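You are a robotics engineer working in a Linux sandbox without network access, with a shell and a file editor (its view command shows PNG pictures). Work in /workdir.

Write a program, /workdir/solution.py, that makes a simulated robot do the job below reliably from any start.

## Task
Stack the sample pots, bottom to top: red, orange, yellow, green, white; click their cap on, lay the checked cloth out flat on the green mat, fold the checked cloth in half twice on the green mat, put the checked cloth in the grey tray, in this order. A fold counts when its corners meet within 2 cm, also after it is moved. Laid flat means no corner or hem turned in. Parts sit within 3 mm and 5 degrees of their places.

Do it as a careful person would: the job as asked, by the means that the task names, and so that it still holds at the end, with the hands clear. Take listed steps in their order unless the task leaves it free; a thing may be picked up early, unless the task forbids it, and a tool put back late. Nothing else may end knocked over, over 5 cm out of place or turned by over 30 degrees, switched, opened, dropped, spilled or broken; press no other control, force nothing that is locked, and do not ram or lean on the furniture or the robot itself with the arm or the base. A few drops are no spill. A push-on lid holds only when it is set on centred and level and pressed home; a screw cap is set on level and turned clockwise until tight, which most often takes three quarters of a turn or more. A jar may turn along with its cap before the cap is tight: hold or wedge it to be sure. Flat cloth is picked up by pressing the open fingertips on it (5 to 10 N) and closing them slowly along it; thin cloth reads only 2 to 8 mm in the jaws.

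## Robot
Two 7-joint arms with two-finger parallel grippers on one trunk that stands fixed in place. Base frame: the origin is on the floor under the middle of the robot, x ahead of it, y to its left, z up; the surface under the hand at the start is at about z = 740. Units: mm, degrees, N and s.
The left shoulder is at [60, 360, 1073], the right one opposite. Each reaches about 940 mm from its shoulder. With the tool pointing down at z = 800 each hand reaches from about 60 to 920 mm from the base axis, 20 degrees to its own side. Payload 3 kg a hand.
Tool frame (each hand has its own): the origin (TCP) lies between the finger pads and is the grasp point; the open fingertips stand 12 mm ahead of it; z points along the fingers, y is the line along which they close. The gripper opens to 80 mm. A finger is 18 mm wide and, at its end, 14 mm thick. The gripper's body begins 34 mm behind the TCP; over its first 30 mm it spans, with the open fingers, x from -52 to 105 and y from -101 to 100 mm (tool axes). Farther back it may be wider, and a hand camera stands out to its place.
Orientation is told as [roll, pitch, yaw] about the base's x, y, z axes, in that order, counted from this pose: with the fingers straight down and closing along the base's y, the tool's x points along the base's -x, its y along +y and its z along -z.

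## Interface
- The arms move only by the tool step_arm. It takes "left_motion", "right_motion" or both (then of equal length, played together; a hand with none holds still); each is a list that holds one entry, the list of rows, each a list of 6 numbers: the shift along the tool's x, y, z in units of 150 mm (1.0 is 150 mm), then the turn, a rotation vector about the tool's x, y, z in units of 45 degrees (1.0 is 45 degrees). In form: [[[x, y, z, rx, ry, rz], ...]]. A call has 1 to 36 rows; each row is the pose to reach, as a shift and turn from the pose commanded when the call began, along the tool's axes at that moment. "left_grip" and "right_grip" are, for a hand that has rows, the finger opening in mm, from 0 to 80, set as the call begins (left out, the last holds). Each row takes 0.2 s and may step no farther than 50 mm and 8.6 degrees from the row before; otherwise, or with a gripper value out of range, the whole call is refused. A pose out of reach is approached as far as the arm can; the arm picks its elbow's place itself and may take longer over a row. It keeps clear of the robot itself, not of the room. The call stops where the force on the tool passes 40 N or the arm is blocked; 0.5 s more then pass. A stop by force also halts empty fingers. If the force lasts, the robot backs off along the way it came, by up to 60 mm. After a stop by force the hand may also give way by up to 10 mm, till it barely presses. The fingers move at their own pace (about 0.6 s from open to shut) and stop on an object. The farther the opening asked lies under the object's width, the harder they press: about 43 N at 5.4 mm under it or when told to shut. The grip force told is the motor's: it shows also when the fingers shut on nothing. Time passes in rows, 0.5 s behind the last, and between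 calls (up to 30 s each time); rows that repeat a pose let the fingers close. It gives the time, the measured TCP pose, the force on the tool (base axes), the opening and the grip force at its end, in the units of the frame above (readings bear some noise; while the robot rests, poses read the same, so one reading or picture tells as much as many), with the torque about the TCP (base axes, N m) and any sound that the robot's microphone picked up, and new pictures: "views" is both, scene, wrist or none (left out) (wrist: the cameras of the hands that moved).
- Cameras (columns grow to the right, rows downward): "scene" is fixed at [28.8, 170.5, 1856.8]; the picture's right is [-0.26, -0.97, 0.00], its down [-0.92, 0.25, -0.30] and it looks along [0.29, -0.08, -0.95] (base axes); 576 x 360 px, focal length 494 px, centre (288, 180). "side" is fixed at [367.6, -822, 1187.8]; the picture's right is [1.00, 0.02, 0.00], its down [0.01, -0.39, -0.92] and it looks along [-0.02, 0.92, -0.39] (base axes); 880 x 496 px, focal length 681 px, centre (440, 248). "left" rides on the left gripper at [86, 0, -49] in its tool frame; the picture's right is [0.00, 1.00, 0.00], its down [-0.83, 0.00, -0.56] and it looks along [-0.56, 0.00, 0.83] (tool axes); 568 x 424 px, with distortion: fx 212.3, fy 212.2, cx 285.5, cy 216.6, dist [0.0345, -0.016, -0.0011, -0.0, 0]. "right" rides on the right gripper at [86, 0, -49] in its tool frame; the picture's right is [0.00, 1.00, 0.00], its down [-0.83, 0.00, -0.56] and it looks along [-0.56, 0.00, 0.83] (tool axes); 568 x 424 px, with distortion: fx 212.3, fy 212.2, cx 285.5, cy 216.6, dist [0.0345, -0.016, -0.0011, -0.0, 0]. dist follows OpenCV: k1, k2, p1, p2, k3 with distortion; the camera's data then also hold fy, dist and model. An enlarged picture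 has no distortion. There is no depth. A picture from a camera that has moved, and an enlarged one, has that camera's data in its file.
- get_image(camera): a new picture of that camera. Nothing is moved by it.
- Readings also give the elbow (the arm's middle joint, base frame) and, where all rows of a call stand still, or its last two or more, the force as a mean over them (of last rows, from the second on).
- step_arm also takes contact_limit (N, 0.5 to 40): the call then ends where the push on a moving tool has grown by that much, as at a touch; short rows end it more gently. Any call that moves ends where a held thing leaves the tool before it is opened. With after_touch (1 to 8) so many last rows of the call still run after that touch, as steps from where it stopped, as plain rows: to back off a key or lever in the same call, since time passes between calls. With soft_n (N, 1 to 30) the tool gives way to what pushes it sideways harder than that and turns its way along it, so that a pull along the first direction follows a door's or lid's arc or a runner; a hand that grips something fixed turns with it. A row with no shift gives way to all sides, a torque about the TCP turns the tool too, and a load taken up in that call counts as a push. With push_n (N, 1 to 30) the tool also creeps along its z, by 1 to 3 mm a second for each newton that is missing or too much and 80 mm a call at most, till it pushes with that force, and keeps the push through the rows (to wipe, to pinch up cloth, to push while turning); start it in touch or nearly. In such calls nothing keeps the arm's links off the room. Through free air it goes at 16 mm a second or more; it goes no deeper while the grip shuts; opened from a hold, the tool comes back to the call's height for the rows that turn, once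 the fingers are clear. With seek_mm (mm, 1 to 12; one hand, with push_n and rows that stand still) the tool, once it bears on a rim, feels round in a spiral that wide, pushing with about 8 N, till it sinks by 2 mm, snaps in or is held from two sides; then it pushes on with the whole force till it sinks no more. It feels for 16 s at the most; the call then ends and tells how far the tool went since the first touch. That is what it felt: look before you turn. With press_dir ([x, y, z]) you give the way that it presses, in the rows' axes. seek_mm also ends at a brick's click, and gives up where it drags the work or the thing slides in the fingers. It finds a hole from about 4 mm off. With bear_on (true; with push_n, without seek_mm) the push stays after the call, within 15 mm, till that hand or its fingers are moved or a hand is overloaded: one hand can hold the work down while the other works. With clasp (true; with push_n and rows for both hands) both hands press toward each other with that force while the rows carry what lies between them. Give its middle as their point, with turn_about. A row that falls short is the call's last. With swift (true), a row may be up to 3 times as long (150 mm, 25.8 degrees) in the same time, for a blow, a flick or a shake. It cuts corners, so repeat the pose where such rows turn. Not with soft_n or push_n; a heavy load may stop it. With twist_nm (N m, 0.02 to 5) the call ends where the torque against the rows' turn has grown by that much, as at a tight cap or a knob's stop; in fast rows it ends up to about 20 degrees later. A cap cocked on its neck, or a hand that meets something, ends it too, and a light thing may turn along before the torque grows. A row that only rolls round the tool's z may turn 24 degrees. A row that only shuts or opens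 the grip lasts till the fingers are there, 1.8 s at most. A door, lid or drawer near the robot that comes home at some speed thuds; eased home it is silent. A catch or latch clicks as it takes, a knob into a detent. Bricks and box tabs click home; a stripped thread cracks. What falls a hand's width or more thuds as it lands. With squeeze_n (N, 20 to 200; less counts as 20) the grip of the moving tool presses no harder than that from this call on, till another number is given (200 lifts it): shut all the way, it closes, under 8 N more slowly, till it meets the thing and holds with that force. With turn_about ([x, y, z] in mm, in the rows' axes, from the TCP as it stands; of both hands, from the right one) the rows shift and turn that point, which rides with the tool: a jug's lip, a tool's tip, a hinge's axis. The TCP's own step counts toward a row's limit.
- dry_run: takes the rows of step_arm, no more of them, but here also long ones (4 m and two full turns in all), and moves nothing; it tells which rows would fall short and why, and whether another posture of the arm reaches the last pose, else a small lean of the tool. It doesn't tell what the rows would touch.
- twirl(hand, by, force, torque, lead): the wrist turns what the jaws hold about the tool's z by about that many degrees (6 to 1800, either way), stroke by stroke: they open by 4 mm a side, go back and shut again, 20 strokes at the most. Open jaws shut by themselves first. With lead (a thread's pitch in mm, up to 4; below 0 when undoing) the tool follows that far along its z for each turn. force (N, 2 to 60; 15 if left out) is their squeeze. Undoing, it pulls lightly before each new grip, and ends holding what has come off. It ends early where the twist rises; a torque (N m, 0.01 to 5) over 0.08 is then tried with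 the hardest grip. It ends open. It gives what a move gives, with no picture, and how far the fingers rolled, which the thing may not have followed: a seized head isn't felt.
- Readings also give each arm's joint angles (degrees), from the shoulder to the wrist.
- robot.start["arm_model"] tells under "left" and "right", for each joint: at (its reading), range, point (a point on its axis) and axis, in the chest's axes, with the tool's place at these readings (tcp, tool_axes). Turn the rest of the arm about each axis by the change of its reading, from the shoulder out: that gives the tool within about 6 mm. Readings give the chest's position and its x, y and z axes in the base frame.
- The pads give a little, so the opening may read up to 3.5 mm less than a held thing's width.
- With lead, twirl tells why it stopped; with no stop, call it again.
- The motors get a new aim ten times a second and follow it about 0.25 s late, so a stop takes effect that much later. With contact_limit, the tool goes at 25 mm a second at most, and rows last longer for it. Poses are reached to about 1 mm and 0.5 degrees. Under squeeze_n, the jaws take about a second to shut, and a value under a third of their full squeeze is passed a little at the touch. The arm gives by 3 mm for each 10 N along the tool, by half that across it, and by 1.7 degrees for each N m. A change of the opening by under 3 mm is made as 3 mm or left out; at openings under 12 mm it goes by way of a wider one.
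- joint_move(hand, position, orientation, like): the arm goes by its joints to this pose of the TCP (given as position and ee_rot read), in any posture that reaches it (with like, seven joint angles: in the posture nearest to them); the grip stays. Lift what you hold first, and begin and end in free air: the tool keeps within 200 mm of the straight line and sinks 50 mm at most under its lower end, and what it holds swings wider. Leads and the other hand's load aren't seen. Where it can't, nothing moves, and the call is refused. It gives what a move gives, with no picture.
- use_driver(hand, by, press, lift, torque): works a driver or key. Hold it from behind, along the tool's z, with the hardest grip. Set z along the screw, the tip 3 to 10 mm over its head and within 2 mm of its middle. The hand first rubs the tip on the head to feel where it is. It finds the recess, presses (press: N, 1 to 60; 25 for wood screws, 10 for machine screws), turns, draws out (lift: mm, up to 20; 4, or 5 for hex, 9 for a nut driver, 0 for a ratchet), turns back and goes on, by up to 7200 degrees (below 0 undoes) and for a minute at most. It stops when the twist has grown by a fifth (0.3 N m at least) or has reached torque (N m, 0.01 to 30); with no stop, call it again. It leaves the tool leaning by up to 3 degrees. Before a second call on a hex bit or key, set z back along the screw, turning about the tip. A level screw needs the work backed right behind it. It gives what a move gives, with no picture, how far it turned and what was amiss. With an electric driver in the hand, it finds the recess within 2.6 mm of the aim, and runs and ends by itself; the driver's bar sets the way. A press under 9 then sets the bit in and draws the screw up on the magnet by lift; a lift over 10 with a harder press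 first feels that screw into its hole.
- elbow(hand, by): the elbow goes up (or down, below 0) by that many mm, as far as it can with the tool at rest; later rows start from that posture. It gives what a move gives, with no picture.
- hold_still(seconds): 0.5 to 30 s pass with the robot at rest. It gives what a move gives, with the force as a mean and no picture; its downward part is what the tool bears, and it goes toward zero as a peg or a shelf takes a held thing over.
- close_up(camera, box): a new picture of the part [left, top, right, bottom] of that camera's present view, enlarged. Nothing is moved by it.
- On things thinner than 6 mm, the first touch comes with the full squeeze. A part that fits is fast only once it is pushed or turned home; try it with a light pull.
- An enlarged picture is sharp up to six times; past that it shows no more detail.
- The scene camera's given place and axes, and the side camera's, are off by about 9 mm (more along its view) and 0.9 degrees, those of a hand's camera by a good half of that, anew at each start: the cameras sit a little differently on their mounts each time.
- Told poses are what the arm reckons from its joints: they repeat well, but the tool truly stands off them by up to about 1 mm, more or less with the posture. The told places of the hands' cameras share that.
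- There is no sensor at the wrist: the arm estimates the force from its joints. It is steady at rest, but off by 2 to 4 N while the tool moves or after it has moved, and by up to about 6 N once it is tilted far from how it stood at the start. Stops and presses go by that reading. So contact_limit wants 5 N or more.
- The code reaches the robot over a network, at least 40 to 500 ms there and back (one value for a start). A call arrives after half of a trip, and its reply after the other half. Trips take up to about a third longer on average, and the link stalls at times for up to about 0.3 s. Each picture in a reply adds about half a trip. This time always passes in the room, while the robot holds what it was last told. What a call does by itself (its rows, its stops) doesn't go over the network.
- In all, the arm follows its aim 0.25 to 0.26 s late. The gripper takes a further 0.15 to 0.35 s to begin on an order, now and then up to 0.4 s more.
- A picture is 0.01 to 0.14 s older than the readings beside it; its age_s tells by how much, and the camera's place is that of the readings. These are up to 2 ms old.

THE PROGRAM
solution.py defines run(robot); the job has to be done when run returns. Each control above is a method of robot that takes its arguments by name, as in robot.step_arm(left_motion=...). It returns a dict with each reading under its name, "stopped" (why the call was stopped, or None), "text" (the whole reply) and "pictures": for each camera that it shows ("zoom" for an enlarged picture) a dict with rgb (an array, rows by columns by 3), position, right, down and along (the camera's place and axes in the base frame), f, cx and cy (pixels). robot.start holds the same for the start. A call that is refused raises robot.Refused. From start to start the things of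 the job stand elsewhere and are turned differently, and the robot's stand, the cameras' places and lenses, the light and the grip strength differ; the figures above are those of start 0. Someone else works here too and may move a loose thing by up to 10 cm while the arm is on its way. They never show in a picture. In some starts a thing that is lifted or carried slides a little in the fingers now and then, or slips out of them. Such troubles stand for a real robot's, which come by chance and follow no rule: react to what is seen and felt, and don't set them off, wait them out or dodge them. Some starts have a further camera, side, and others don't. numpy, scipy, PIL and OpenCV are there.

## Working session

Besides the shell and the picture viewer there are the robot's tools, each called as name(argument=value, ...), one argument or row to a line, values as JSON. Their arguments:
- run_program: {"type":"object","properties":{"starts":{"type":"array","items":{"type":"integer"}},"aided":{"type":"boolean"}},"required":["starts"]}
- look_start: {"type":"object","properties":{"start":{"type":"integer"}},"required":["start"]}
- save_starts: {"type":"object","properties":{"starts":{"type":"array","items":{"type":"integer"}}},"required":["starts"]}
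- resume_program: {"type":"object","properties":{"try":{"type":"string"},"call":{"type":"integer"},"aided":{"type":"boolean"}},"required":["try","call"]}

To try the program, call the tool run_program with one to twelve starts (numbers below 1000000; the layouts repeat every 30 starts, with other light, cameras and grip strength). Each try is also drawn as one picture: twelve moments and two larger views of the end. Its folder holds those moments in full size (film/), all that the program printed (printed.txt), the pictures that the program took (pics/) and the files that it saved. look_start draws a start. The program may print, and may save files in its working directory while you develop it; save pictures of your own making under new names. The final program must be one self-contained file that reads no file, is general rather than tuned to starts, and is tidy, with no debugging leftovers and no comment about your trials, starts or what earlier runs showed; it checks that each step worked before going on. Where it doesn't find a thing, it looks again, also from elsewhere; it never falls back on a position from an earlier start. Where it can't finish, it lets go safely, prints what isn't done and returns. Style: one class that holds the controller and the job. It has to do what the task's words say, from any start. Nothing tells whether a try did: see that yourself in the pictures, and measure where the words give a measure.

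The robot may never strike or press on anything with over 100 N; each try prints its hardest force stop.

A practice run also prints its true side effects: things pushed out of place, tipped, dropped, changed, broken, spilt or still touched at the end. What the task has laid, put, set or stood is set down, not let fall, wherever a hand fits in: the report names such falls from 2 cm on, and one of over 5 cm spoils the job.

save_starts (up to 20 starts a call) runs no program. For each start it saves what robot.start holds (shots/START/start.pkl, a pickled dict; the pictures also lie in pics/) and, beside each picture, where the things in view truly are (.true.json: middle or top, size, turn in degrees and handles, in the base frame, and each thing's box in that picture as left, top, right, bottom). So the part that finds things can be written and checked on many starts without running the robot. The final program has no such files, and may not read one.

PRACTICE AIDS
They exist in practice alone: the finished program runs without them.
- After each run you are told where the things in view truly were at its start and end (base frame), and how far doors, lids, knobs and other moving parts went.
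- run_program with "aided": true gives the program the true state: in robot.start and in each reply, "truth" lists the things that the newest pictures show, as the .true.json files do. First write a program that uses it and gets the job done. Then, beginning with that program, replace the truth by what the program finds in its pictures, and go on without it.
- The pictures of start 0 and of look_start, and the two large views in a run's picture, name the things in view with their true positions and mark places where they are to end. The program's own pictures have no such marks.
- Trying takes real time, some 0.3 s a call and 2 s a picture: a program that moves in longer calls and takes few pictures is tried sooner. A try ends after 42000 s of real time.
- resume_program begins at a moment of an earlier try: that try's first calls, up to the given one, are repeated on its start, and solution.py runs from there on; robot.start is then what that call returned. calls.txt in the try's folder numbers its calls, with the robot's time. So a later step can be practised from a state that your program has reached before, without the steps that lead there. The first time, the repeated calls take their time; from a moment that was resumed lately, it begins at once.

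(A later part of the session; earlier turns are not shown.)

```bash
cd /workdir && cat src/g_spread.py
```

```text
    # Handling the cloth

    def see_cloth(self, hand, middle):
        """The cloth round this middle, or None; the close view that it is found in is kept."""
        self.view = self.picture(hand)
        cloth = find_cloth(self.view, middle)
        if cloth is None:
            return None
        pixels = project(self.view, cloth[::20])[0]
        box = np.clip([pixels.min(0) - 12, pixels.max(0) + 12], 0, self.view["rgb"].shape[1::-1])
        self.view = self.picture(hand, [int(edge) for edge in box.ravel()])
        return find_cloth(self.view, middle)

    def overview(self):
        """The cloth on the mat, or None."""
        for station in ([62, 0, 390], [120, -150, 390]):
            self.travel({"left": [self.raised("left", 880), (self.mat + station, tool(0, 24))]})
            self.untwist("left")
            cloth = self.see_cloth("left", self.mat)
            if cloth is not None:
                self.corners = clean_corners(self.view, cloth)
                return cloth
        return None

    def edge_shift(self, hand, edge, inward):
        """The way from where the cloth's edge is expected to where it is seen, along the line that runs inward."""
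        line = at(edge, TABLE + 3) + np.arange(30, -40, -0.5)[:, None] * inward
        rgb = colours_at(self.picture(hand), line[:, None] + np.arange(-6, 7)[:, None] * np.cross(inward, Z))[0]
        bare = cloth_coloured(rgb).mean(1) < 0.5
        if bare[0] or not bare.any():
            raise Setback("the cloth's edge is not where it was")
        return at(line[bare.argmax()] - edge, 0)

    def holds_cloth(self, hand):
        return 0.6 < self.opening(hand) < 25 and self.state[hand + "_gripper_force"] > 2

    def grips_weakly(self, hand):
        return self.state[hand + "_gripper_force"] < 12

    def regrip(self, hand):
        self.set_grip([hand], self.opening(hand) + 4, squeeze_n=200, pressing=True)
        self.set_grip([hand], 0, rest=3, pressing=True)

    def hover(self, poses, **options):
        """Brings hands over these poses, clear of the cloth."""
        self.travel({hand: [self.raised(hand, 850), (at(point, 850), axes)] for hand, (point, axes) in poses.items()},
                    **options)
        for hand, (point, axes) in poses.items():
            if apart(self.place(hand), point) > 6 or np.linalg.norm(turn_between(self.pose(hand)[1], axes)) > 6:
                raise Setback(f"the {hand} hand does not reach the cloth")

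    def press(self, poses, depth):
        """Lowers the fingertips on to what lies under these poses, and then that much deeper."""
        self.travel({hand: (point + 14 * Z, axes) for hand, (point, axes) in poses.items()}, step=25)
        pressed = {}
        for hand, (point, axes) in poses.items():
            self.move({hand: (point - 7 * Z, axes)}, step=1.5, contact_limit=5, pressing=True)
            pressed[hand] = at(point, self.place(hand)[2] - depth * max(1, apart(point, SHOULDER[hand]) / 570)), axes
        self.move(pressed, step=1.5, pressing=True)
        return pressed

    def gather(self, poses, width, creep=0.0):
        """Presses the open fingertips on the cloth and closes them slowly, easing off if they catch on the mat.

        The poses are (point, axes, inward); for each mm that the jaws close, the hands creep that far inward.
        """
        pressed, relief = self.press({hand: pose[:2] for hand, pose in poses.items()}, 3), 0
        for opening in [*np.linspace(width, 13, int(width / 5) - 1)[1:], 0]:
            ways = {hand: (point + (width - max(opening, 6)) * creep * poses[hand][2] + relief * Z, axes)
                    for hand, (point, axes) in pressed.items()}
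            if "limit" in (self.move(ways, grip=opening, pressing=True) or ""):
                relief += 3

    def straddle(self, edges, hold, bite, roll):
        """Hovers over (point, inward) edges; returns the poses with one finger on the mat and one a bite inside."""
        poses = {}
        for hand, (edge, inward) in edges.items():
            axes, skew = jaws_along(hand, edge, inward, hold)
            across = turn(skew * Z) @ inward
            axes = pointed(axes, across, roll)
            inner = at(edge, TABLE) + bite * unit(inward + across)
            if outside(inner - across * (bite + GAP + 14), *self.tray) < 10:
                raise Setback("there is no room for a finger beside the tray")
            poses[hand] = tcp_over(inner - across * (bite + GAP) / 2, axes), axes, across
        self.hover({hand: pose[:2] for hand, pose in poses.items()}, grip=bite + GAP, squeeze_n=200)
        return {hand: (point + self.edge_shift(hand, *edges[hand]), *rest) for hand, (point, *rest) in poses.items()}

    def pinch(self, edges, hold, bite=BITE, roll=1.5, creep=0.5):
        """Pinches up the cloth at (point, inward) edges."""
        for bite in bite + np.array([0, 4, 8]):
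            self.gather(self.straddle(edges, hold, bite, roll), bite + GAP, creep)
            self.set_grip(edges, 0, squeeze_n=20, pressing=True)
            for hand in filter(self.grips_weakly, edges):
                self.regrip(hand)
            edges = {hand: edge for hand, edge in edges.items() if not self.holds_cloth(hand)}
            if not edges:
                return
        raise Setback("the cloth could not be pinched up")

    def carry(self, ways, **options):
        """A move of hands that hold the cloth."""
        self.travel(ways, grip=0, **options)
        if not all(self.holds_cloth(hand) for hand in ways):
            raise Setback("the cloth slipped out of a hand")

    def let_go(self, *hands):
        self.set_grip(hands, 40)
        self.move({hand: self.raised(hand, 880) for hand in hands}, grip=40)

    def unroll(self, goals, flap):
        """Sets the held flaps of this length down and strokes them out to their (point, outward) goals."""
        axes = {hand: jaws_along(hand, *goal, LAYING)[0] for hand, goal in goals.items()}

        def through(*stations):
            return {hand: [(tcp_over(point + (along - flap) * outward + height * Z, axes[hand]), axes[hand])
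                           for along, height in stations] for hand, (point, outward) in goals.items()}

        self.carry(through((0, 5)), step=12)
        self.set_grip(goals, 15)
        self.move(through((10, 5), (16, 9), (flap + 7, 9), (flap + 7, PAT)), step=5, grip=15, rest=2)
        self.move(through((flap + 7, 17)))
        self.let_go(*goals)

    def put_down(self):
        """Trails whatever a hand still holds down on to the mat, and lets go."""
        holding = [hand for hand in HANDS if self.holds_cloth(hand) and self.place(hand)[2] > TABLE + 25]
        if holding:
            for hand in HANDS:
                if hand not in holding:
                    self.let_go(hand)
                    self.move({hand: self.berth(hand)})
            axes = {hand: tool() for hand in HANDS}
            ways = self.abreast(260 if len(holding) > 1 else 180, axes, [(390, 300, 0), (560, 45, 0)])
            for _ in range(3):
                if not self.move({hand: [self.raised(hand, 950), *ways[hand]] for hand in holding}, step=30):
                    break
            self.misses += map(self.place, holding)
        self.let_go(*HANDS)

    def smooth(self, point, outward, height):
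        """Strokes a corner or hem outward with the shut fingertips, and pats down the crease that a pinch has left."""
        out = point - SHOULDER["left"]
        axes = tool(nearest_turn(bearing(outward), bearing(out), 90), np.interp(apart(out, 0 * X), [320, 420], [20, 0]))
        start, end = (tcp_over(point - reach * outward, axes) for reach in (60, 16))
        self.hover({"left": (start, axes)}, grip=0)
        self.travel({"left": (start + 16 * Z, axes)}, step=25)
        self.travel({"left": [(spot, axes) for spot in (start + height * Z, end + height * Z, end + PAT * Z)]}, step=6, rest=2)
        self.travel({"left": self.raised("left", 850)})

    def uncurl(self, tip, outward):
        """Bends back a corner that curls up from a pinch, by gathering it into a low ridge and spreading that again."""
        axes = jaws_along("left", tip, outward, {"left": (0, 0)})[0]

        def pose(inset, height):
            return tcp_over(tip - inset * outward + height * Z, axes), axes

        self.hover({"left": pose(100, 0)}, grip=32, squeeze_n=200)
        self.travel({"left": pose(100, 16)}, step=25)
        self.travel({"left": [pose(95, 6), pose(24, 6), pose(24, PAT)]}, step=7)
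        self.move({"left": pose(24, -5)}, step=0.7, contact_limit=5, pressing=True)
        height = self.place("left")[2] - pose(24, 0)[0][2] - np.interp(apart(tip, SHOULDER["left"]), [270, 400], [0.3, 1.5])
        for opening in (26, 20, 13, 32):
            self.move({"left": pose(40 - opening / 2, height)}, grip=opening, pressing=True)
        self.travel({"left": self.raised("left", 850)})

    def slide(self, start, axes, end, end_axes):
        """Bears lightly on the cloth with the left hand's fingertips, and takes it along over the mat."""
        poses = {"left": (tcp_over(start, axes), axes)}
        self.hover(poses, grip=76)
        height = self.press(poses, 0.7)["left"][0][2]
        self.travel({"left": (at(tcp_over(end, end_axes), height), end_axes)}, step=10, pressing=True)

    def drag(self, cloth, goal):
        """Slides the cloth until it lies square, with its middle at the goal."""
        middle, angle = lie_of(cloth)
        spin, ahead = turn(-angle * Z), 0.2 * sides_of(cloth).min() * unit(goal - middle)
        self.slide(middle + ahead, spin.T @ tool(0, 8), goal + spin @ ahead, tool(0, 8))

    # Spreading the cloth

    @property
    def lane(self):
        """The y of the line along the mat that suits the reach of both arms and leaves room beside the tray."""
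        return np.clip(270, max(self.mat[1] - 62, self.tray[0][1] + TRAY[1] / 2 + LONG / 2 + 52), self.mat[1] + 50)

    def best_corner(self, hand, holder=None):
        """The best of the corners last seen, if possible the one at a long hem's length from the hand that holds on."""
        def rated(corner):
            point, inward, score = corner
            axes, skew = jaws_along(hand, point, inward, CASTING)
            wrist, reach = point - WRIST * axes[:, 2], apart(point, SHOULDER[hand])
            excesses = [0, 310 - reach, (420 - reach) / 7, apart(wrist, SHOULDER[hand]) - 770, abs(skew) / 3,
                        outside(point, self.mat + 30 * X, 0, MAT + [100, -20])]
            if holder:
                excesses.append(240 - apart(point, self.place(holder)))
            if holder == "left":
                arm = self.place("left") - SHOULDER["left"]
                excesses.append(170 + (wrist - SHOULDER["left"]) @ unit(np.cross(Z, arm)))
            return point, inward, score - max(excesses) / 60 - 0.3 * sum(apart(point, miss) < 40 for miss in self.misses)

        def worth(corner):
            point, inward, score = corner
            if not holder:
                return score + point @ heading(110) / 1000
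            off_hem = abs(nearest_turn(bearing(self.place(holder) - point) - bearing(inward), 0, 360)) - 45
            return min(score, 0.55 + score / 10) - abs(apart(point, self.place(holder)) - LONG + 30) / 800 - abs(off_hem) / 150

        return max(map(rated, self.corners), key=worth)

    def pinch_corner(self, hand, corner):
        self.misses.append(corner[0])
        self.pinch({hand: corner[:2]}, CASTING, creep=0)
        self.misses = []

    def cast(self, yaw, length):
        """Lifts the cloth, which hangs down this far from the left hand, and casts it out over the mat."""
        tip, way = self.mat + [-105, -235, 0], heading(53)
        start, *swing = [(tip + length * (along * way + height * Z) + 50 * Z, tool(yaw)) for along, height in CAST]
        self.park("right")
        self.carry({"left": [self.raised("left", 900), (at(start[0], 1295), start[1]), start]}, rest=4)
        self.carry({"left": swing}, step=SWIFT, rest=1)

    def take_second_corner(self):
        """Casts the cloth from the corner in the left hand until another lies open for the right hand."""
        length = np.hypot(LONG, SHORT)
        for yaw, enough in ((20, 0.62), (80, 0.55), (-30, 0.45), (50, 0.0)):
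            self.cast(yaw, length)
            self.travel({"right": (self.mat + [20, -230, 290], tool(0, 15))})
            cloth = self.see_cloth("right", self.mat)
            if cloth is None:
                length = SHORT
                continue
            self.corners = clean_corners(self.view, cloth)
            corner = self.best_corner("right", "left")
            if corner[2] > enough:
                return self.pinch_corner("right", corner)
            if length < SHORT - 20:
                break
            length = np.clip(apart(cloth, self.place("left")).max() + 40, SHORT - 50, np.hypot(LONG, SHORT))
        self.misses = [self.place("left")]
        self.let_go("left")
        raise Setback("no second corner came to lie open")

    def abreast(self, span, axes, stations):
        """Ways for both hands, this far apart across the mat, through (x, height, lean of the fingers) stations.

        An arm is slow when it is stretched out, so the right hand leans over where the lane is far to the left.
        """
        axes = {**axes, "right": pointed(axes["right"], Y, np.degrees(max(0, self.lane - 275) / WRIST))}
        return {hand: [(np.array([x, self.lane + SIDE[hand] * span / 2, TABLE + height]), pointed(axes[hand], X, lean))
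                       for x, height, lean in stations] for hand in HANDS}

    def stretch(self, widest, axes):
        """Lifts the cloth that both hands hold and draws it taut; returns how far apart they then are."""
        span = np.clip(apart(*map(self.place, HANDS)), 290, min(widest, 460)) - 20
        self.carry(self.abreast(span, axes, [(540, 210, 0), (420, 440, 0)]), step=35)
        self.move(self.abreast(widest, axes, [(420, 440, 0)]), step=3, contact_limit=6)
        return apart(*map(self.place, HANDS))

    def fling(self, span, axes, hang, hem):
        """Flings the cloth away from the robot, and draws it back over the mat to near the x of the hem."""
        top = hang + 45
        start, *swing, end = [(hem + along, height, lean) for along, height, lean in (
            (100, top, 0), (190, top, 7), (280, top, 14), (370, top, 20), (280, top - 50, 15), (120, 50, 0), (45, 32, 0))]
        self.carry(self.abreast(span, axes, [start]), rest=3)
        self.carry(self.abreast(span, axes, swing), step=SWIFT, rest=1)
        self.carry(self.abreast(span, axes, [end]), step=20)

    def change_corners(self):
        """Gives the free left hand a corner, so that if possible a long hem is between the hands."""
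        corner = self.best_corner("left", "right")
        if self.span > WIDEST - 10 and apart(corner[0], self.place("right")) < SHORT - 15:
            dropped = min(self.corners, key=lambda other: apart(other[0], self.misses[0]))
            self.let_go("right")
            self.pinch({"left": dropped[:2], "right": corner[:2]}, CASTING, creep=0)
        else:
            self.pinch_corner("left", corner)

    def fling_by_corners(self):
        """Flings the cloth open from two corners; the right hand keeps its hold."""
        if self.holds_cloth("right") and self.flings < 4:
            self.change_corners()
        else:
            self.let_go("right")
            self.park("right")
            self.pinch_corner("left", self.best_corner("left"))
            self.take_second_corner()
            self.flings = 0
        axes = {"left": tool(90, 15), "right": pointed(tool(), Y, 15)}
        self.span = self.stretch(WIDEST, axes)
        hang = np.interp(self.span, [SHORT - 10, SHORT + 10, LONG + 10, LONG + 50], [LONG, SHORT, SHORT, 290])
        self.fling(self.span - 25, axes, hang, 290)
        self.misses = [self.place("left")]
        self.let_go("left")
        self.flings += 2 if LONG - 8 < self.span < WIDEST - 3 else 1

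    def lay_by_hem(self, corners, hem=305):
        """Takes the far corners, flings the cloth out so that it turns over, and lays them down on the near side."""
        self.pinch(corners, LAYING)
        axes = {"left": tool(48, 15), "right": tool(130)}
        span = self.stretch(LONG - 2 ** 0.5 * BITE, axes)
        self.fling(span - 8, axes, SHORT, hem)
        reach = span / 2 + (BITE - 3) / 2 ** 0.5
        self.unroll({hand: (at((hem, self.lane + side * reach), TABLE), unit(side * Y - X)) for hand, side in SIDE.items()},
                    BITE - 3)
        self.park("right")
        self.smoothings, cloth = 0, self.overview()
        if cloth is not None and lies_across(cloth):
            for side in (1, -1):
                self.uncurl(*near_tip(cloth, side))

    def spread(self, cloth):
        """Does the next thing that this cloth needs to come to lie flat."""
        corners, share = far_long_hem(self.corners), len(cloth) / (LONG * SHORT)
        if measures(cloth, *SPREAD) and not self.holds_cloth("right"):
            dents = [dent for dent in dents_of(cloth)[:4] if dent[0] >= 7.5]
            if self.smoothings < 2 and dents and dents[0][0] < 30:
                self.smoothings += 1
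                for _, point, outward in dents:
                    self.smooth(point, outward, 9 - 2 * self.smoothings)
                return
            corners, self.lays = far_tips(cloth), 0
        elif corners is None and share > 0.72 and lies_across(cloth):
            corners = far_tips(cloth)
        if corners is None or share < 0.6 or self.lays == 4:
            self.lays = 0
            return self.fling_by_corners()
        self.lays += 1
        self.let_go("right")
        tip = corners["right"][0]
        if outside(tip, *self.tray) < 36 or apart(tip, SHOULDER["right"]) > 795:
            self.park("right")
            self.drag(cloth, lie_of(cloth)[0] + at((635, self.lane - LONG / 2 + 10), tip[2]) - tip)
        else:
            self.lay_by_hem(corners)

    def shake_out(self, cloth):
        """Lifts badly folded cloth by its top layer alone, near a free corner, so that it falls open."""
        corner, sides = corner_frame(cloth, 1 if self.folds == 1 else -1, 1)
        self.folds = 0
        self.take_crease({"left": (tcp_over(corner + 70 * sides.sum(0), tool()), tool())}, 50)
        self.cast(20, LONG)
        self.let_go("left")
```

```bash
cd /workdir && cat src/f_pots.py src/c_pots.py; cat dev/r_var.py dev/mk.sh dev/v.sh
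```

```text
    # The pots

    def survey(self, *offsets):
        """Brings the right hand's camera over one place after the other, given from the mat, and yields them."""
        for offset in offsets:
            middle = self.mat + at(offset, 0)
            self.travel({"right": [self.raised("right", 990), (middle + [60, -20, 300], tool(0, 28))]}, grip=80)
            self.untwist("right")
            yield middle

    def locate_tray(self):
        for middle in self.survey((100, -420), (30, -380), (130, -330)):
            self.tray = find_tray(self.picture("right"), middle)
            if self.tray:
                return
        raise GiveUp("the grey tray was not found")

    def locate_parts(self, names):
        """The tops of the parts that are still loose; the first of the names has to be among them."""
        parts = []
        for middle in self.survey((-80, -400), (100, -440), (-100, -200), (-160, -470), (240, -470)):
            for top, looks in find_parts(self.picture("right", [130, 20, 440, 250]), middle, (200, 260)):
                known = [other for other, _ in parts] + self.stack[:1]
                if all(np.linalg.norm((top - other)[:2]) > 45 for other in known):
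                    parts.append((top + TRAY_FLOOR * Z * (outside(top, *self.tray) < 0), looks))
            tops = name_parts(parts, names)
            if len(tops) == len(names):
                return tops
        raise Setback("not all loose pots were found")

    def room_round(self, points, tops):
        """How far these points are from the tray's rim and from the pots with these tops."""
        return min([np.abs(outside(points, *self.tray) + 3).min() - 3]
                   + [np.linalg.norm((points - top)[..., :2], axis=-1).min() - POT_RADIUS for top in tops])

    def sight(self, name, top, axes, grip=None):
        """Measures a top from close by, always from the same place beside it so that errors cancel.

        Returns its place on the expected level, and how much higher it seems to be.
        """
        self.travel({"right": (top - 50 * axes[:, 0] + 70 * Z, axes)}, grip=grip)
        picture = self.picture("right", [175, 60, 395, 225])
        rims = find_rims(picture, top, (12, 12))
        if not rims or np.linalg.norm(rims[0] - top) > 12:
            raise Setback(f"the {name} part is not where it was")
        return (rims[0] + fit_rim(picture, name, rims[0], (3, 3, 0)), fit_rim(picture, name, rims[0], (4, 4, 8))[2])

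    def holds_part(self):
        return abs(self.opening("right") - 2 * POT_RADIUS + 1) < 3

    def take_part(self, name, top, axes):
        """Grips a part by its rim and lifts it clear of the others; returns where the TCP is from its top."""
        self.travel({"right": [(top + 45 * Z, axes), (top + 18 * Z, axes)]}, step=25, grip=64, squeeze_n=50)
        self.travel({"right": (top + (1.0 if name == "cap" else -8.0) * Z, axes)}, step=4, contact_limit=8)
        hold = self.place("right") - top
        self.set_grip(["right"], 0, rest=3)
        if not self.holds_part():
            raise Setback(f"the {name} part is not in the jaws")
        self.travel({"right": self.shifted("right", 52 * Z)}, step=15)
        return hold - (hold @ axes[:, 1]) * axes[:, 1]

    def lower_part(self, seat, axes):
        """Lowers the held part until it bears; returns how far above its seat the TCP then is."""
        self.travel({"right": [(at(seat, self.aim["right"][0][2]), axes), (seat + 18 * Z, axes)]}, step=20)
        aim = at(self.aim["right"][0] + seat - self.place("right"), seat[2])
        stopped = self.move({"right": [(aim + 12 * Z, axes), (aim - 8 * Z, axes)]}, step=1.5, contact_limit=6)
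        if not stopped or not self.holds_part():
            raise Setback("the part did not come to bear")
        return self.place("right")[2] - seat[2]

    def release_part(self):
        for _ in range(3):
            if not self.set_grip(["right"], 66, rest=2):
                break
        self.move({"right": self.shifted("right", 50 * Z)}, step=20, grip=66)

    def carry_part(self, point, axes):
        """Carries the held part level and low, and changes its height only beside the stack."""
        here = self.aim["right"][0]
        beside = max(here, point, key=lambda end: end[0]) - 110 * X
        self.travel({"right": [(at(beside, here[2]), axes), (at(beside, point[2]), axes), (point, axes)]}, step=30)

    def set_aside(self):
        """Sets a part that is still held down in the tray, and frees the hand."""
        if self.holds_part():
            floor, axes = at(self.tray[0], TABLE + TRAY_FLOOR), self.aim["right"][1]
            with suppress(Setback):
                self.travel({"right": self.shifted("right", 30 * Z)}, step=15)
                self.carry_part(floor + 80 * Z, axes)
                self.move({"right": (floor + 10 * Z, axes)}, step=2, contact_limit=6)
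        self.release_part()

    def click_cap(self, top, axes):
        """Presses on the cap with the shut fingertips, here and there, until it is heard to snap in."""
        presses = [(26, top), (35, top)] + [(35, top + 10 * heading(angle)) for angle in (180, 0, 90, 270)]
        while "snap" not in self.heard and "click" not in self.heard:
            if not presses:
                return False
            force, spot = presses.pop(0)
            self.set_grip(["right"], 0)
            self.travel({"right": (tcp_over(spot + 6 * Z, axes), axes)}, step=15)
            self.move({"right": self.shifted("right", -35 * Z)}, step=1.2, contact_limit=force)
            self.move({"right": self.shifted("right", 15 * Z)}, step=8)
        return True

    def add_part(self, names):
        """Puts the first of the loose parts on the stack, which is built behind the tray, out of the cloth's way."""
        name, stack_axes = names[0], tool(-50)
        height = CAP_HEIGHT if name == "cap" else POT_HEIGHT
        others = self.locate_parts(names)
        home = others.pop(name)
        fingers = np.array([(x, y, 0) for x in (-9, 9) for y in (-50, -33, 33, 50)])
        home_axes = max((tool(yaw) for yaw in sorted(range(-75, 91, 15), key=abs)),
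                        key=lambda axes: min(10, self.room_round(home + fingers @ axes.T, others.values())))
        home = self.sight(name, home, home_axes)[0]
        if self.stack:
            goal = self.stack[-1] + (height - NESTING) * Z
        else:
            sites = [self.mat + [x, y, POT_HEIGHT] for y in (-510, -400) for x in (255, 280)]
            goal = max(sites, key=lambda site: min(55, self.room_round(site, others.values())))
        hold = self.take_part(name, home, home_axes)
        self.carry_part(goal + 45 * Z, stack_axes)
        if self.stack:
            self.stack.append(self.sight("topmost", self.stack.pop(), stack_axes)[0])
            goal = at(self.stack[-1] + np.clip(self.stack[0] - self.stack[-1], -0.3, 0.3), goal[2])
        self.heard = ""
        if self.lower_part(goal + hold, stack_axes) > (4.5 if name == "cap" else 2.5) and self.stack:
            raise Setback(f"the {name} part did not sink into its seat")
        self.release_part()
        slack = 2.5 if name != "cap" else 6 * self.click_cap(goal, stack_axes)
        top, rise = self.sight(name, goal, stack_axes, grip=66)
        if self.stack and (np.linalg.norm(top - goal) >= slack or abs(rise) > slack + 1.5):
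            self.take_part(name, top, stack_axes)
            raise Setback(f"the {name} part does not sit right")
        self.stack.append(top)

    def stack_pots(self):
        self.locate_tray()
        for _ in range(3 * len(PARTS)):
            try:
                self.add_part(list(PARTS)[len(self.stack):])
            except Setback:
                self.set_aside()
            if len(self.stack) == len(PARTS):
                return
        raise GiveUp(f"the {list(PARTS)[len(self.stack)]} part could not be stacked")

# Pots and cap

def looks_of(picture, top):
    """How red and how blue the rim round a top is, and 1 if its middle is black, else 0."""
    round_it = np.array([heading(angle) for angle in range(0, 360, 6)])
    middle, rim, beside = np.log(colours_at(picture, top + np.array([12, 24.3, 34])[:, None, None] * round_it)[0] + 6.0)
    red, _, blue = np.median(rim - rim[:, [1]], axis=0)
    return np.array([red, blue, np.median(middle.max(1)) < np.percentile(beside[:, 1], 70) - 0.15])


def find_rims(picture, middle, reach):
    """The round tops of a pot's size on the level of the middle, the clearest first."""
    grid = level_grid(middle, np.add(reach, POT_RADIUS + 4))
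    rgb, seen = colours_at(picture, grid)
    offset = np.arange(-30, 31)[None, :] + 1j * np.arange(-30, 31)[:, None]
    ring = np.exp(2j * np.angle(offset) - (np.abs(offset) - POT_RADIUS) ** 2)
    match = match_edges(edge_field(rgb, 0.8, 0.03) * seen, ring)
    peaks = (match > 0.62) & (match == ndimage.maximum_filter(match, 61))
    return list(grid[peaks][np.argsort(-match[peaks])])


def find_parts(picture, middle, reach):
    """The top and the looks of each pot, and of the cap, that stands on the level of the middle."""
    for height in (POT_HEIGHT, CAP_HEIGHT):
        for top in find_rims(picture, middle + height * Z, reach):
            looks = looks_of(picture, top)
            if looks[2] == (height == CAP_HEIGHT):
                yield top, looks


def name_parts(parts, names):
    """Gives these names to the parts whose looks suit them best when all are taken together."""
    if not parts:
        return {}
    misfit = np.array([[np.linalg.norm(looks - PARTS[name]) for _, looks in parts] for name in names])
    return {names[row]: parts[col][0] for row, col in zip(*optimize.linear_sum_assignment(np.minimum(misfit, 0.5) ** 2))
            if misfit[row, col] < 0.5}


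def fit_rim(picture, name, top, reach):
    """The shift of a top, within this reach, at which the visible edges of its rim fit the picture best."""
    out = np.array([heading(angle) for angle in range(0, 360, 8)])
    facing = (out @ (picture["position"] - top) > POT_RADIUS)[:, None]
    if name == "cap":
        points = POT_RADIUS * out - np.where(facing, 11, 3) * Z
    else:
        points = np.r_[POT_RADIUS * out - 8 * facing * Z, 22.5 * out - 6 * ~facing * Z]
    points = top + np.stack([points, points + 0.01 * np.cross(Z, points)])
    field = edge_field(picture["rgb"], 1.2, 0.02)
    scale = picture["f"] / np.linalg.norm(picture["position"] - top)
    best, spans = np.zeros(3), np.array(reach, float)
    for _ in range(6):
        smooth = ndimage.gaussian_filter(field, max(1.0, scale * spans[0] / 8))
        steps = np.meshgrid(*(np.linspace(-span, span, 7) if span else [0] for span in spans))
        tries = best + np.stack(steps, -1).reshape(-1, 3)
        pixels = project(picture, points[:, None] + tries[:, None])[0]
        found = ndimage.map_coordinates(smooth, [pixels[0, ..., 1], pixels[0, ..., 0]], order=1)
        clearness = -(found * np.exp(-2j * np.angle((pixels[1] - pixels[0]) @ [1, 1j]))).real.mean(1)
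        best, spans = tries[clearness.argmax()], spans / 2
    return best


def run(robot):
    global LIMIT; LIMIT=1250
    Job(Spy(robot)).run()
# usage: sh dev/mk.sh <<EOF  (run function on stdin)
cd /workdir; cat src/[a-y]_*.py dev/dbg.py - > solution.py; python3 -m py_compile solution.py && rm -rf __pycache__
# usage: v.sh labfile statedir 'python line'
cd /workdir; (cat dev/$1.py; sh dev/hd.sh runs/$2; echo "    $3") | sh dev/mk.sh
```

```bash
cd /workdir && cat dev/dbg.py dev/sub.py; cat dev/ev.py
```

```text
# ---- development only
import builtins, pickle, time, re, traceback, sys
np.set_printoptions(precision=1,suppress=True,linewidth=200)
def log(*a):
    with open('log.txt','a') as f: builtins.print(*a,file=f)
class Spy:
    def __init__(s,r):
        s.r=r; s.start=r.start; s.Refused=r.Refused; s.truth={}; s.n=0; s.t=0; s.note(r.start)
    def note(s,o):
        for t in o.get('truth') or []: s.truth[t['name']+('_top' if 'top' in t else '')]=t
    def cloth(s):
        t=s.truth.get('checked cloth')
        if not t: return ''
        c=np.array(t['own_corners']); d=sorted(int(np.linalg.norm(c[i]-c[k])) for i in range(4) for k in range(i))
        return f"{c.astype(int).tolist()} {t['lies_open']} top{t['top_z']:.0f} d{d}"
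    def __getattr__(s,name):
        def f(**k):
            o=getattr(s.r,name)(**k); s.n+=1; s.note(o)
            fr=sys._getframe(1); names=[]
            while fr and len(names)<2:
                if fr.f_code.co_name not in('move','travel','set_grip','<dictcomp>','<listcomp>','w'): names.append(fr.f_code.co_name)
                fr=fr.f_back
            if 'left_position' in o and name!='dry_run':
                s.t=o['time_s']
                hs=[h for h in HANDS if h+'_motion' in k or k.get('hand')==h]
                ex=[l for l in o['text'].split('\n') if not l.startswith(('left_','right_','time_s','chest','left joints','right joints'))]
                ex=re.sub(r'the force on the tool changed by as much.*|; the commanded pose is now the measured one|\(the readings are from after the stop\)|approached as far as the arm can|stops so far[^N]*N','',' '.join(ex))
                log(f"#{s.n} {o['time_s']} {'<'.join(names)}",*[f"{h[0]}{np.array(o[h+'_position'])} {np.array(o[h+'_ee_rot'])} F{o[h+'_force'][2]} o{o[h+"_opening"]} g{o[h+"_gripper_force"]:.0f} j3={o[h+'_joint angles'][2]:.0f}" for h in hs],ex)
            return o
        return f
def keep(job,name,obj):
    pickle.dump((obj,dict(job.robot.truth),job.mat,{h:job.pose(h) for h in HANDS}),open(f'{job.robot.n:03d}_{name}.pkl','wb'))
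_picture=Job.picture
def picture(self,hand,box=None):
    p=_picture(self,hand,box); self.first=getattr(self,"first",None) or p; keep(self,sys._getframe(1).f_code.co_name,p); return p
Job.picture=picture
def shot(j,name,p,half,cam='side'):
    pic=j.robot.start['pictures'].get(cam) if 'pictures' in j.robot.start else None
    if pic is None:
        try: pic=list(j.robot.get_image(camera=cam)['pictures'].values())[0]; j.robot.start.setdefault('pictures',{})[cam]=pic
        except Exception: return
    (u,v),_=project(pic,p); r=half*pic['f']/((p-pic['position'])@np.array(pic['along'])); hh,ww=pic['rgb'].shape[:2]
    o=j.robot.close_up(camera=cam,box=[int(max(0,u-r)),int(max(0,v-r)),int(min(ww,u+r)),int(min(hh,v+r))])
    cv2.imwrite(f'{j.robot.n:03d}_{name}.png',list(o['pictures'].values())[0]['rgb'][...,::-1]); log('shot',name,j.robot.cloth())
def jaws(j,name,h,box=(225,190,345,290)):
    o=j.robot.close_up(camera=h,box=list(box)); cv2.imwrite(f'{j.robot.n:03d}_{name}.png',o['pictures']['zoom']['rgb'][...,::-1])
def peek(j,name):
    if j.robot.truth:
        h=min(HANDS,key=lambda h:j.place(h)[2]); o=j.robot.get_image(camera=h); cv2.imwrite(f'{j.robot.n:03d}_{name}.png',o['pictures'][h]['rgb'][...,::-1]); log('peek',name,j.place(h).astype(int),j.robot.cloth())

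def spy_on(name,before=None,after=None):
    f=getattr(Job,name)
    def w(self,*a,**k):
        if before: before(self,*a,**k)
        r=f(self,*a,**k)
        if after: after(self,r,*a,**k)
        return r
    setattr(Job,name,w)
def tell(j,cloth,tag='cloth'):
    if cloth is None: log(tag,0,'none',j.robot.cloth())
    else: log(tag, round(len(cloth)/LONG/SHORT,3), sides_of(cloth).T.ravel().astype(int), round(len(cloth)/sides_of(cloth).mean(0).prod(),3), [int(d[0]) for d in dents_of(cloth)[:3]], j.robot.cloth())
for n in 'take_second_corner shake_out fling_by_corners smooth drag fold_first fold_second put_in_tray take_from_tray fold_cloth'.split():
    spy_on(n,lambda j,*a,n=n,**k:log('DO',n))
spy_on('lay_by_hem',lambda j,hem:log('DO','lay' if far_long_hem(j.corners) else 'tips'))
spy_on('see_cloth',after=lambda j,r,*a:tell(j,r))
spy_on('cloth_in_tray',after=lambda j,r:tell(j,r,'intray'))
spy_on('stretch',after=lambda j,r,*a:log('span',r))
spy_on('edge_shift',after=lambda j,r,h,e,i:log('edge',h,round(r@i,1)))
spy_on('lower_part',after=lambda j,r,*a:log('short',round(r,1)))
spy_on('sight',after=lambda j,r,n,top,a,**k:log('sight',n,r[0]-top,round(r[1],1)))
spy_on('click_cap',after=lambda j,r,*a:log('click',r))
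spy_on('check_tray',after=lambda j,r:log('DONE' if r else 'REDO',j.robot.t))
spy_on('get_bearings',after=lambda j,r:log('STATE',f"j.mat=np.array({j.mat.round(2).tolist()}); j.mount={{h:np.array(v) for h,v in { {h:v.round(3).tolist() for h,v in j.mount.items()} }.items()}}"))
spy_on('locate_tray',after=lambda j,r:log('STATE',f"j.tray=(np.array({j.tray[0].round(1).tolist()}),{j.tray[1]},TRAY)"))
LIMIT=1e9
def overdue(j):
    if j.robot.t>LIMIT: raise GiveUp('practice time is over')
spy_on('tend_cloth',overdue)
Setback.__init__=lambda s,m:(log('SETBACK',m),Exception.__init__(s,m))[1]
GiveUp.__init__=lambda s,m:(log('GIVEUP',m),Exception.__init__(s,m))[1]
spy_on('overview',after=lambda j,r:r is not None and j.folds==2 and j.holds_cloth('right') and log('trail',apart(r,j.place('right')).max().round(1),j.place('right')))
_cs=check_shift
def check_shift(p,r,about=0):
    o=_cs(p,r,about)
    if sys._getframe(1).f_code.co_name in ('catch_ridge','fold_first'): log('drawn',o)
    return o
_sf=shortfall
def shortfall(*a):
    o=_sf(*a); log('shortfall',round(o,1)); return o
spy_on('pinch',lambda j,e,h,*a,**k:h is CASTING and len(e)==2 and log('DO','swap'))
spy_on('hang_and_trail',lambda j,*a:(log('jaws',j.opening('left'),j.opening('right')),peek(j,'pinched')))
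spy_on('carry',after=lambda j,r,*a,**k:k.get('step')==25 and peek(j,'hang'))
def vary(**choices):
    def pick(j,*a):
        rng=np.random.default_rng(int(j.robot.t*10))
        for k,v in choices.items(): globals()[k]=v[rng.integers(len(v))]; log('jaws',k,globals()[k])
    return pick

spy_on('catch_ridge',lambda j,*a:jaws(j,'r','right',(165,200,405,380)),lambda j,*a:jaws(j,'l','left',(165,200,405,380)))
spy_on('uncurl',lambda j,t,o:log('DO','u',t))
def sub(f,a,b):
    f='/workdir/src/'+f.removesuffix('.py')+'.py'; s=open(f).read(); assert a in s,(f,a); open(f,'w').write(s.replace(a,b))
def between(f,a,b,new):
    f='/workdir/src/'+f.removesuffix('.py')+'.py'; s=open(f).read(); i=s.index(a); k=s.index(b,i) if b else len(s); open(f,'w').write(s[:i]+new+s[k:])
import sys,re
short=dict(take_second_corner='cast',fling_by_corners='fl',smooth='s',drag='dr',fold_first='FOLD1',fold_second='FOLD2',put_in_tray='PUT',take_from_tray='FETCH',fold_cloth='|')
for d in sys.argv[1:]:
    out=[]; n=''; last=''
    for l in open(d+'/log.txt'):
        l=l.rstrip()
        if l.startswith('#'):
            n=l.split()[0]; f=l.split()[2].split('<')[0]
            for k,t in ((r'limit at (\d+)','F'),('left the tool','LEFT'),('blocked','BLK'),('meet','MEET'),('thud','THUD'),('out of reach','OOR')):
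                m=re.search(k,l)
                if m and not(t=='LEFT' and f=='gather'): out.append(f'{n}{f}:{t}{m.group(1) if m.groups() else ""}')
        elif l.startswith('shortfall'): out.append('sf%d'%float(l.split()[1]))
        elif l.startswith('span'): out.append('sp%d'%float(l.split()[1]))
        elif l.startswith('DO '):
            k=l.split()[1]; out.append(short.get(k,k)+(n if k not in('u','smooth','drag','fling_by_corners') else ''))
        elif l.startswith('cloth'):
            m=re.search(r'\]\] ([\d.]+).* d(\[.*\])',l)
            if m:
                D=eval(m.group(2)); ex=f' m{D[5]}' if D[5]<70 else f' m{D[0]},{D[1]}' if D[1]<50 and D[2]>350 else ''
                out.append(f'({int(100*float(m.group(1)))}{ex})')
            else: out.append(f'({int(100*float(l.split()[1]))})')
        elif re.match('SETBACK|DONE|REDO|GIVE',l): out.append(n+l[:50].replace('SETBACK','!'))
    print(d[5:],' '.join(out))
```

```bash
cd /workdir && cat dev/f1.py dev/f5.py dev/pt.py dev/lab_t.py dev/hd.sh; ls runs | tail -45
```

```text
import sys,re,numpy as np
np.set_printoptions(linewidth=200)
C=lambda m:np.array(eval(re.search(r'\[\[.*\]\]',m).group(0)),float)
V=lambda s:np.array([float(v) for v in s.split()])
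I=lambda a:np.round(a).astype(int)
print('order: far-left near-left (top half), far-right near-right (bottom half); end = top minus bottom (along, across) far; near')
for d in sys.argv[1:]:
    L=open(d+'/log.txt').read().split('\n')
    for i,l in enumerate(L):
        if l.startswith('DO fold_first'):
            a=C(next(m for m in L[i::-1] if m.startswith('cloth'))); c=a-a.mean(0)
            o=[np.argmax(c[:,0]*x+c[:,1]*y) for x,y in ((1,1),(-1,1),(1,-1),(-1,-1))]; a=a[o]
            print(d[5:8],d[-3:],'shear',I(np.linalg.norm((a[0]-a[3])[:2])-np.linalg.norm((a[1]-a[2])[:2])),'z',I(a[:,2]-740),end=' '); P=None
            for m in L[i:]:
                g=re.search(r' l\[([^\]]*)\] \[([^\]]*)\]',m)
                if g:
                    p=V(g.group(1))
                    if P is None and m.split()[2].startswith('gather'):
                        P=p; t=np.radians(V(g.group(2))[2]); R=np.array([[np.cos(t),-np.sin(t)],[np.sin(t),np.cos(t)]])
                        print('L',abs(I((a[:,:2]-P[:2])@R)[:,1]),end=' ')
                if m.startswith('jaws'): print(m[5:],end=' ')
                if m.startswith('peek pinched'): print(I(abs((C(m)[o,:2]-a[:,:2])@R)[:,1]),end=' ')
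                if m.startswith('cloth'):
                    b=C(m)[o]; u=(b[2]-b[3])[:2]; u/=np.linalg.norm(u); R=np.array([[-u[1],u[0]],[u[0],u[1]]]); print('end',*I((b[:2]-b[2:])[:,:2]@R),end=''); break
            print()
import sys,re,numpy as np
# fold 2: state before, right hand's openings, drawn-in, left openings, result
C=lambda m:np.array(eval(re.search(r'\[\[.*\]\]',m).group(0)),float)
for d in sys.argv[1:]:
    L=open(d+'/log.txt').read().split('\n')
    for i,l in enumerate(L):
        if l.startswith('DO fold_second'):
            pre=next(m for m in L[i::-1] if m.startswith('cloth')); out=[]; res=''
            for m in L[i+1:]:
                if m.startswith('#'):
                    f=m.split()[2]
                    for h,o,g in re.findall(r' ([lr])\[[^\]]*\] \[[^\]]*\] F\S+ o(\S+) g(\S+)',m):
                        if f.startswith(('gather','regrip','take_crease')) and float(o)<12 and (int(g) or f[0]!='r') or f.startswith('catch') and h=='l' and float(o)<12: out.append(f'{h}{o}g{g}')
                elif m.startswith('drawn'): out.append('%d/%d'%tuple(np.round(np.array(m[7:-1].split(),float))))
                elif m.startswith('SETB'): res='FAIL'; break
                elif m.startswith('cloth'):
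                    c=C(m); c=c[np.argsort(c[:,2])]; res=re.search(r'\[.*?\]',m).group(0)+str((c-c.mean(0)).T.round().astype(int).tolist()).replace(' ','')+re.search(r'top\d+',m).group(0); break
            print(d[5:8],d[-3:],re.search(r'\[.*?\]',pre).group(0),re.search(r'top\d+',pre).group(0),' '.join(out),res)
import sys,re,numpy as np
C=lambda m:np.array(eval(re.search(r'\[\[.*\]\]',m).group(0)),float)
M=lambda b:int(np.linalg.norm((b[:,None]-b)[...,:2],axis=-1).max())
for d in sys.argv[1:]:
    try: L=open(d+'/log.txt').read().split('\n')
    except: continue
    for i,l in enumerate(L):
        if l.startswith('DO put_in_tray'):
            try:
                a=C(next(m for m in L[i::-1] if m.startswith('cloth'))); e=next(k for k in range(i,len(L)) if L[k].startswith('intray'))
                o=np.argsort(a[:,2]); seq=[C(m)[o] for m in L[i:e+1] if m.startswith(('cloth','intray'))]; a=a[o]; b=seq[-1]
                print(d[5:8],d[-3:],'m',M(a),[M(s) for s in seq[:-1]],(a-a.mean(0)).T.round().astype(int).tolist(),'->',(b-b.mean(0)).T.round().astype(int).tolist(),L[e+1][:12])
            except Exception as x: pass
peek=lambda *a:0
def corners(j): return np.array(j.robot.truth['checked cloth']['own_corners'],float)
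def rel(j,name,p=None):
    pic=j.picture('left'); p=j.place('right')*[1,1,0]+[-60,70,750] if p is None else p
    (u,v),_=project(pic,p); r=170*pic['f']/((p-pic['position'])@np.array(pic['along']))
    jaws(j,name,'left',[int(max(0,u-r)),int(max(0,v-r*.75)),int(min(568,u+r)),int(min(424,v+r*.75))])
    q=corners(j)[j.o]; log('peek',name,(q[1:]-q[0]).T.round().astype(int).tolist(),'m',int(apart(q[:,None],q).max()),j.opening('right'))
def start(j):
    j.folds=2; cloth=j.overview(); j.o=np.argsort(corners(j)[:,2])
    j.travel({'left':(at(j.tray[0],1040)+[-60,330,0],tool(-70,35))}); return cloth
def put0(j,bite=60,roll=2.5,creep=.6):
    cloth=start(j); cs=corners_of(cloth); rel(j,'start',lie_of(cloth)[0])
    inward = unit(cs[-1, 1] - cs[1, -1])
    j.pinch({"right": (cs[1, -1], inward)}, LAYING, bite, roll=roll, creep=creep); rel(j,'pinch')
    middle, angle, _ = j.tray
    end = at(middle - 70 * heading(angle + 131), TABLE + TRAY_FLOOR + 20)
    over=lambda *st:[(end + b * heading(angle + 134) + h * Z, tool(angle + 42)) for b, h in st]
    j.carry({"right": [j.shifted("right", 15 * inward + 50 * Z), j.shifted("right", 80 * Z)]}, step=15); rel(j,'lift')
    for st in ((220,72),(160,72),(100,72),(45,50),(0,0)): j.carry({"right": over(st)}, step=8); rel(j,f'at{st[0]}')
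    j.set_grip(["right"], 16)
    j.move({"right": over((0, 10), (-26, 12), (-26, 0), (-26, 0), (-20, 120))}, step=6, grip=16); rel(j,'free')
def put1(j,path=((220,72),(100,72),(45,50),(0,0)),step=8,bite=60):
    j.folds=2; cloth=j.overview(); j.o=np.argsort(corners(j)[:,2]); cs=corners_of(cloth); j.park('left')
    inward = unit(cs[-1, 1] - cs[1, -1])
    j.pinch({"right": (cs[1, -1], inward)}, LAYING, bite, roll=2.5, creep=.6)
    middle, angle, _ = j.tray
    end = at(middle - 70 * heading(angle + 131), TABLE + TRAY_FLOOR + 20)
    over=lambda *st:[(end + b * heading(angle + 134) + h * Z, tool(angle + 42)) for b, h in st]
    j.carry({"right": [j.shifted("right", 15 * inward + 50 * Z), j.shifted("right", 80 * Z)]+over(path[0])}, step=15)
    j.carry({"right": over(*path[1:])}, step=step)
    j.set_grip(["right"], 16)
    j.move({"right": over((0, 10), (-26, 12), (-26, 0), (-26, 0), (-20, 120))}, step=6, grip=16)
    j.travel({'left':(at(j.tray[0],1000)+[-60,310,0],tool(-80,30))}); rel(j,'free',j.tray[0])
def strokes(j):
    A=tool(0); m=at(j.tray[0],744); T=lambda p,h:(tcp_over(at(p,744+h),A),A)
    for h in (9,6.5,4.5):
        c=corners(j)[j.o][3]
        j.move({'right':[T(c+[45,-120,0],70),T(c+[45,-120,0],20)]},grip=0)
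        j.move({'right':[T(c+[45,-120,0],h),T(c+[18,-16,0],h),T(c+[18,-16,0],30)]},step=6); j.move({'right':[T(c+[18,-16,0],80),T(m+[60,-90,0],120)]}); rel(j,f's{h}',j.tray[0])
    for d in (6,14):
        c=corners(j)[j.o][3]
        j.move({'right':[T(c+[16,40,0],70),T(c+[16,40,0],20)]},grip=0)
        j.move({'right':[T(c+[16,40,0],.8),T(c+[16,20-d,0],.8),T(c+[16,40,0],.8),T(c+[16,40,0],30)]},step=4); j.move({'right':[T(c+[18,40,0],80),T(m+[60,-90,0],120)]}); rel(j,f'j{d}',j.tray[0])
def look(j,name):
    q=corners(j)[j.o]; log('peek',name,(q[1:]-q[0]).T.round().astype(int).tolist(),'m',int(apart(q[:,None],q).max()),j.opening('right'),(q.mean(0)-j.tray[0]).round())
def put2(j,path,bite=60,out=((0,10),(-18,12),(-18,120)),O=34):
    j.folds=2; cloth=j.overview(); j.o=np.argsort(corners(j)[:,2]); cs=corners_of(cloth); j.park('left')
    inward = unit(cs[-1, 1] - cs[1, -1])
    j.pinch({"right": (cs[1, -1], inward)}, LAYING, bite, roll=2.5, creep=.6)
    middle, angle, _ = j.tray
    end = at(middle - 70 * heading(angle + 131), TABLE + TRAY_FLOOR + 20)
    over=lambda *st:[(end + b * heading(angle + 134) + h * Z, tool(angle + 42)) for b, h in st]
    j.carry({"right": [j.shifted("right", 15 * inward + 50 * Z), j.shifted("right", 80 * Z)]+over(*path[:2])}, step=15)
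    j.travel({'left':(at(j.tray[0],1000)+[0,300,0],tool(-90,45))}); rel(j,'a',j.tray[0]+[0,30,20])
    for st in path[2:]: j.carry({"right": over(st)}, step=10); rel(j,f'at{st[0]}',j.tray[0]+20*Z)
    j.set_grip(["right"], O)
    j.move({"right": over(*out)}, step=10, grip=O)
    j.park('left'); j.cloth_in_tray(); cv2.imwrite(f'{j.robot.n:03d}_end.png',j.view['rgb'][...,::-1]); look(j,'end')
# usage: hd.sh run_dir : the first lines of run() for resuming it
echo 'def run(robot):'; echo '    j=Job(Spy(robot))'; grep STATE $1/log.txt | head -2 | sed 's/STATE/   /'
113_start187
113_start188
113_start189
113_start190
113_start191
113_start192
113_start193
113_start194
114_start153
115_start182
116_start182
117_start182
118_start182
119_start182
120_start182
121_start195
121_start196
121_start197
121_start199
121_start210
121_start211
121_start213
121_start214
121_start215
121_start217
121_start218
121_start221
122_start158
123_start158
124_start158
125_start158
126_start158
127_start158
128_start158
129_start158
130_start158
131_start158
132_start158
133_start158
134_start158
135_start158
136_start158
137_start218
138_start218
139_start218
```

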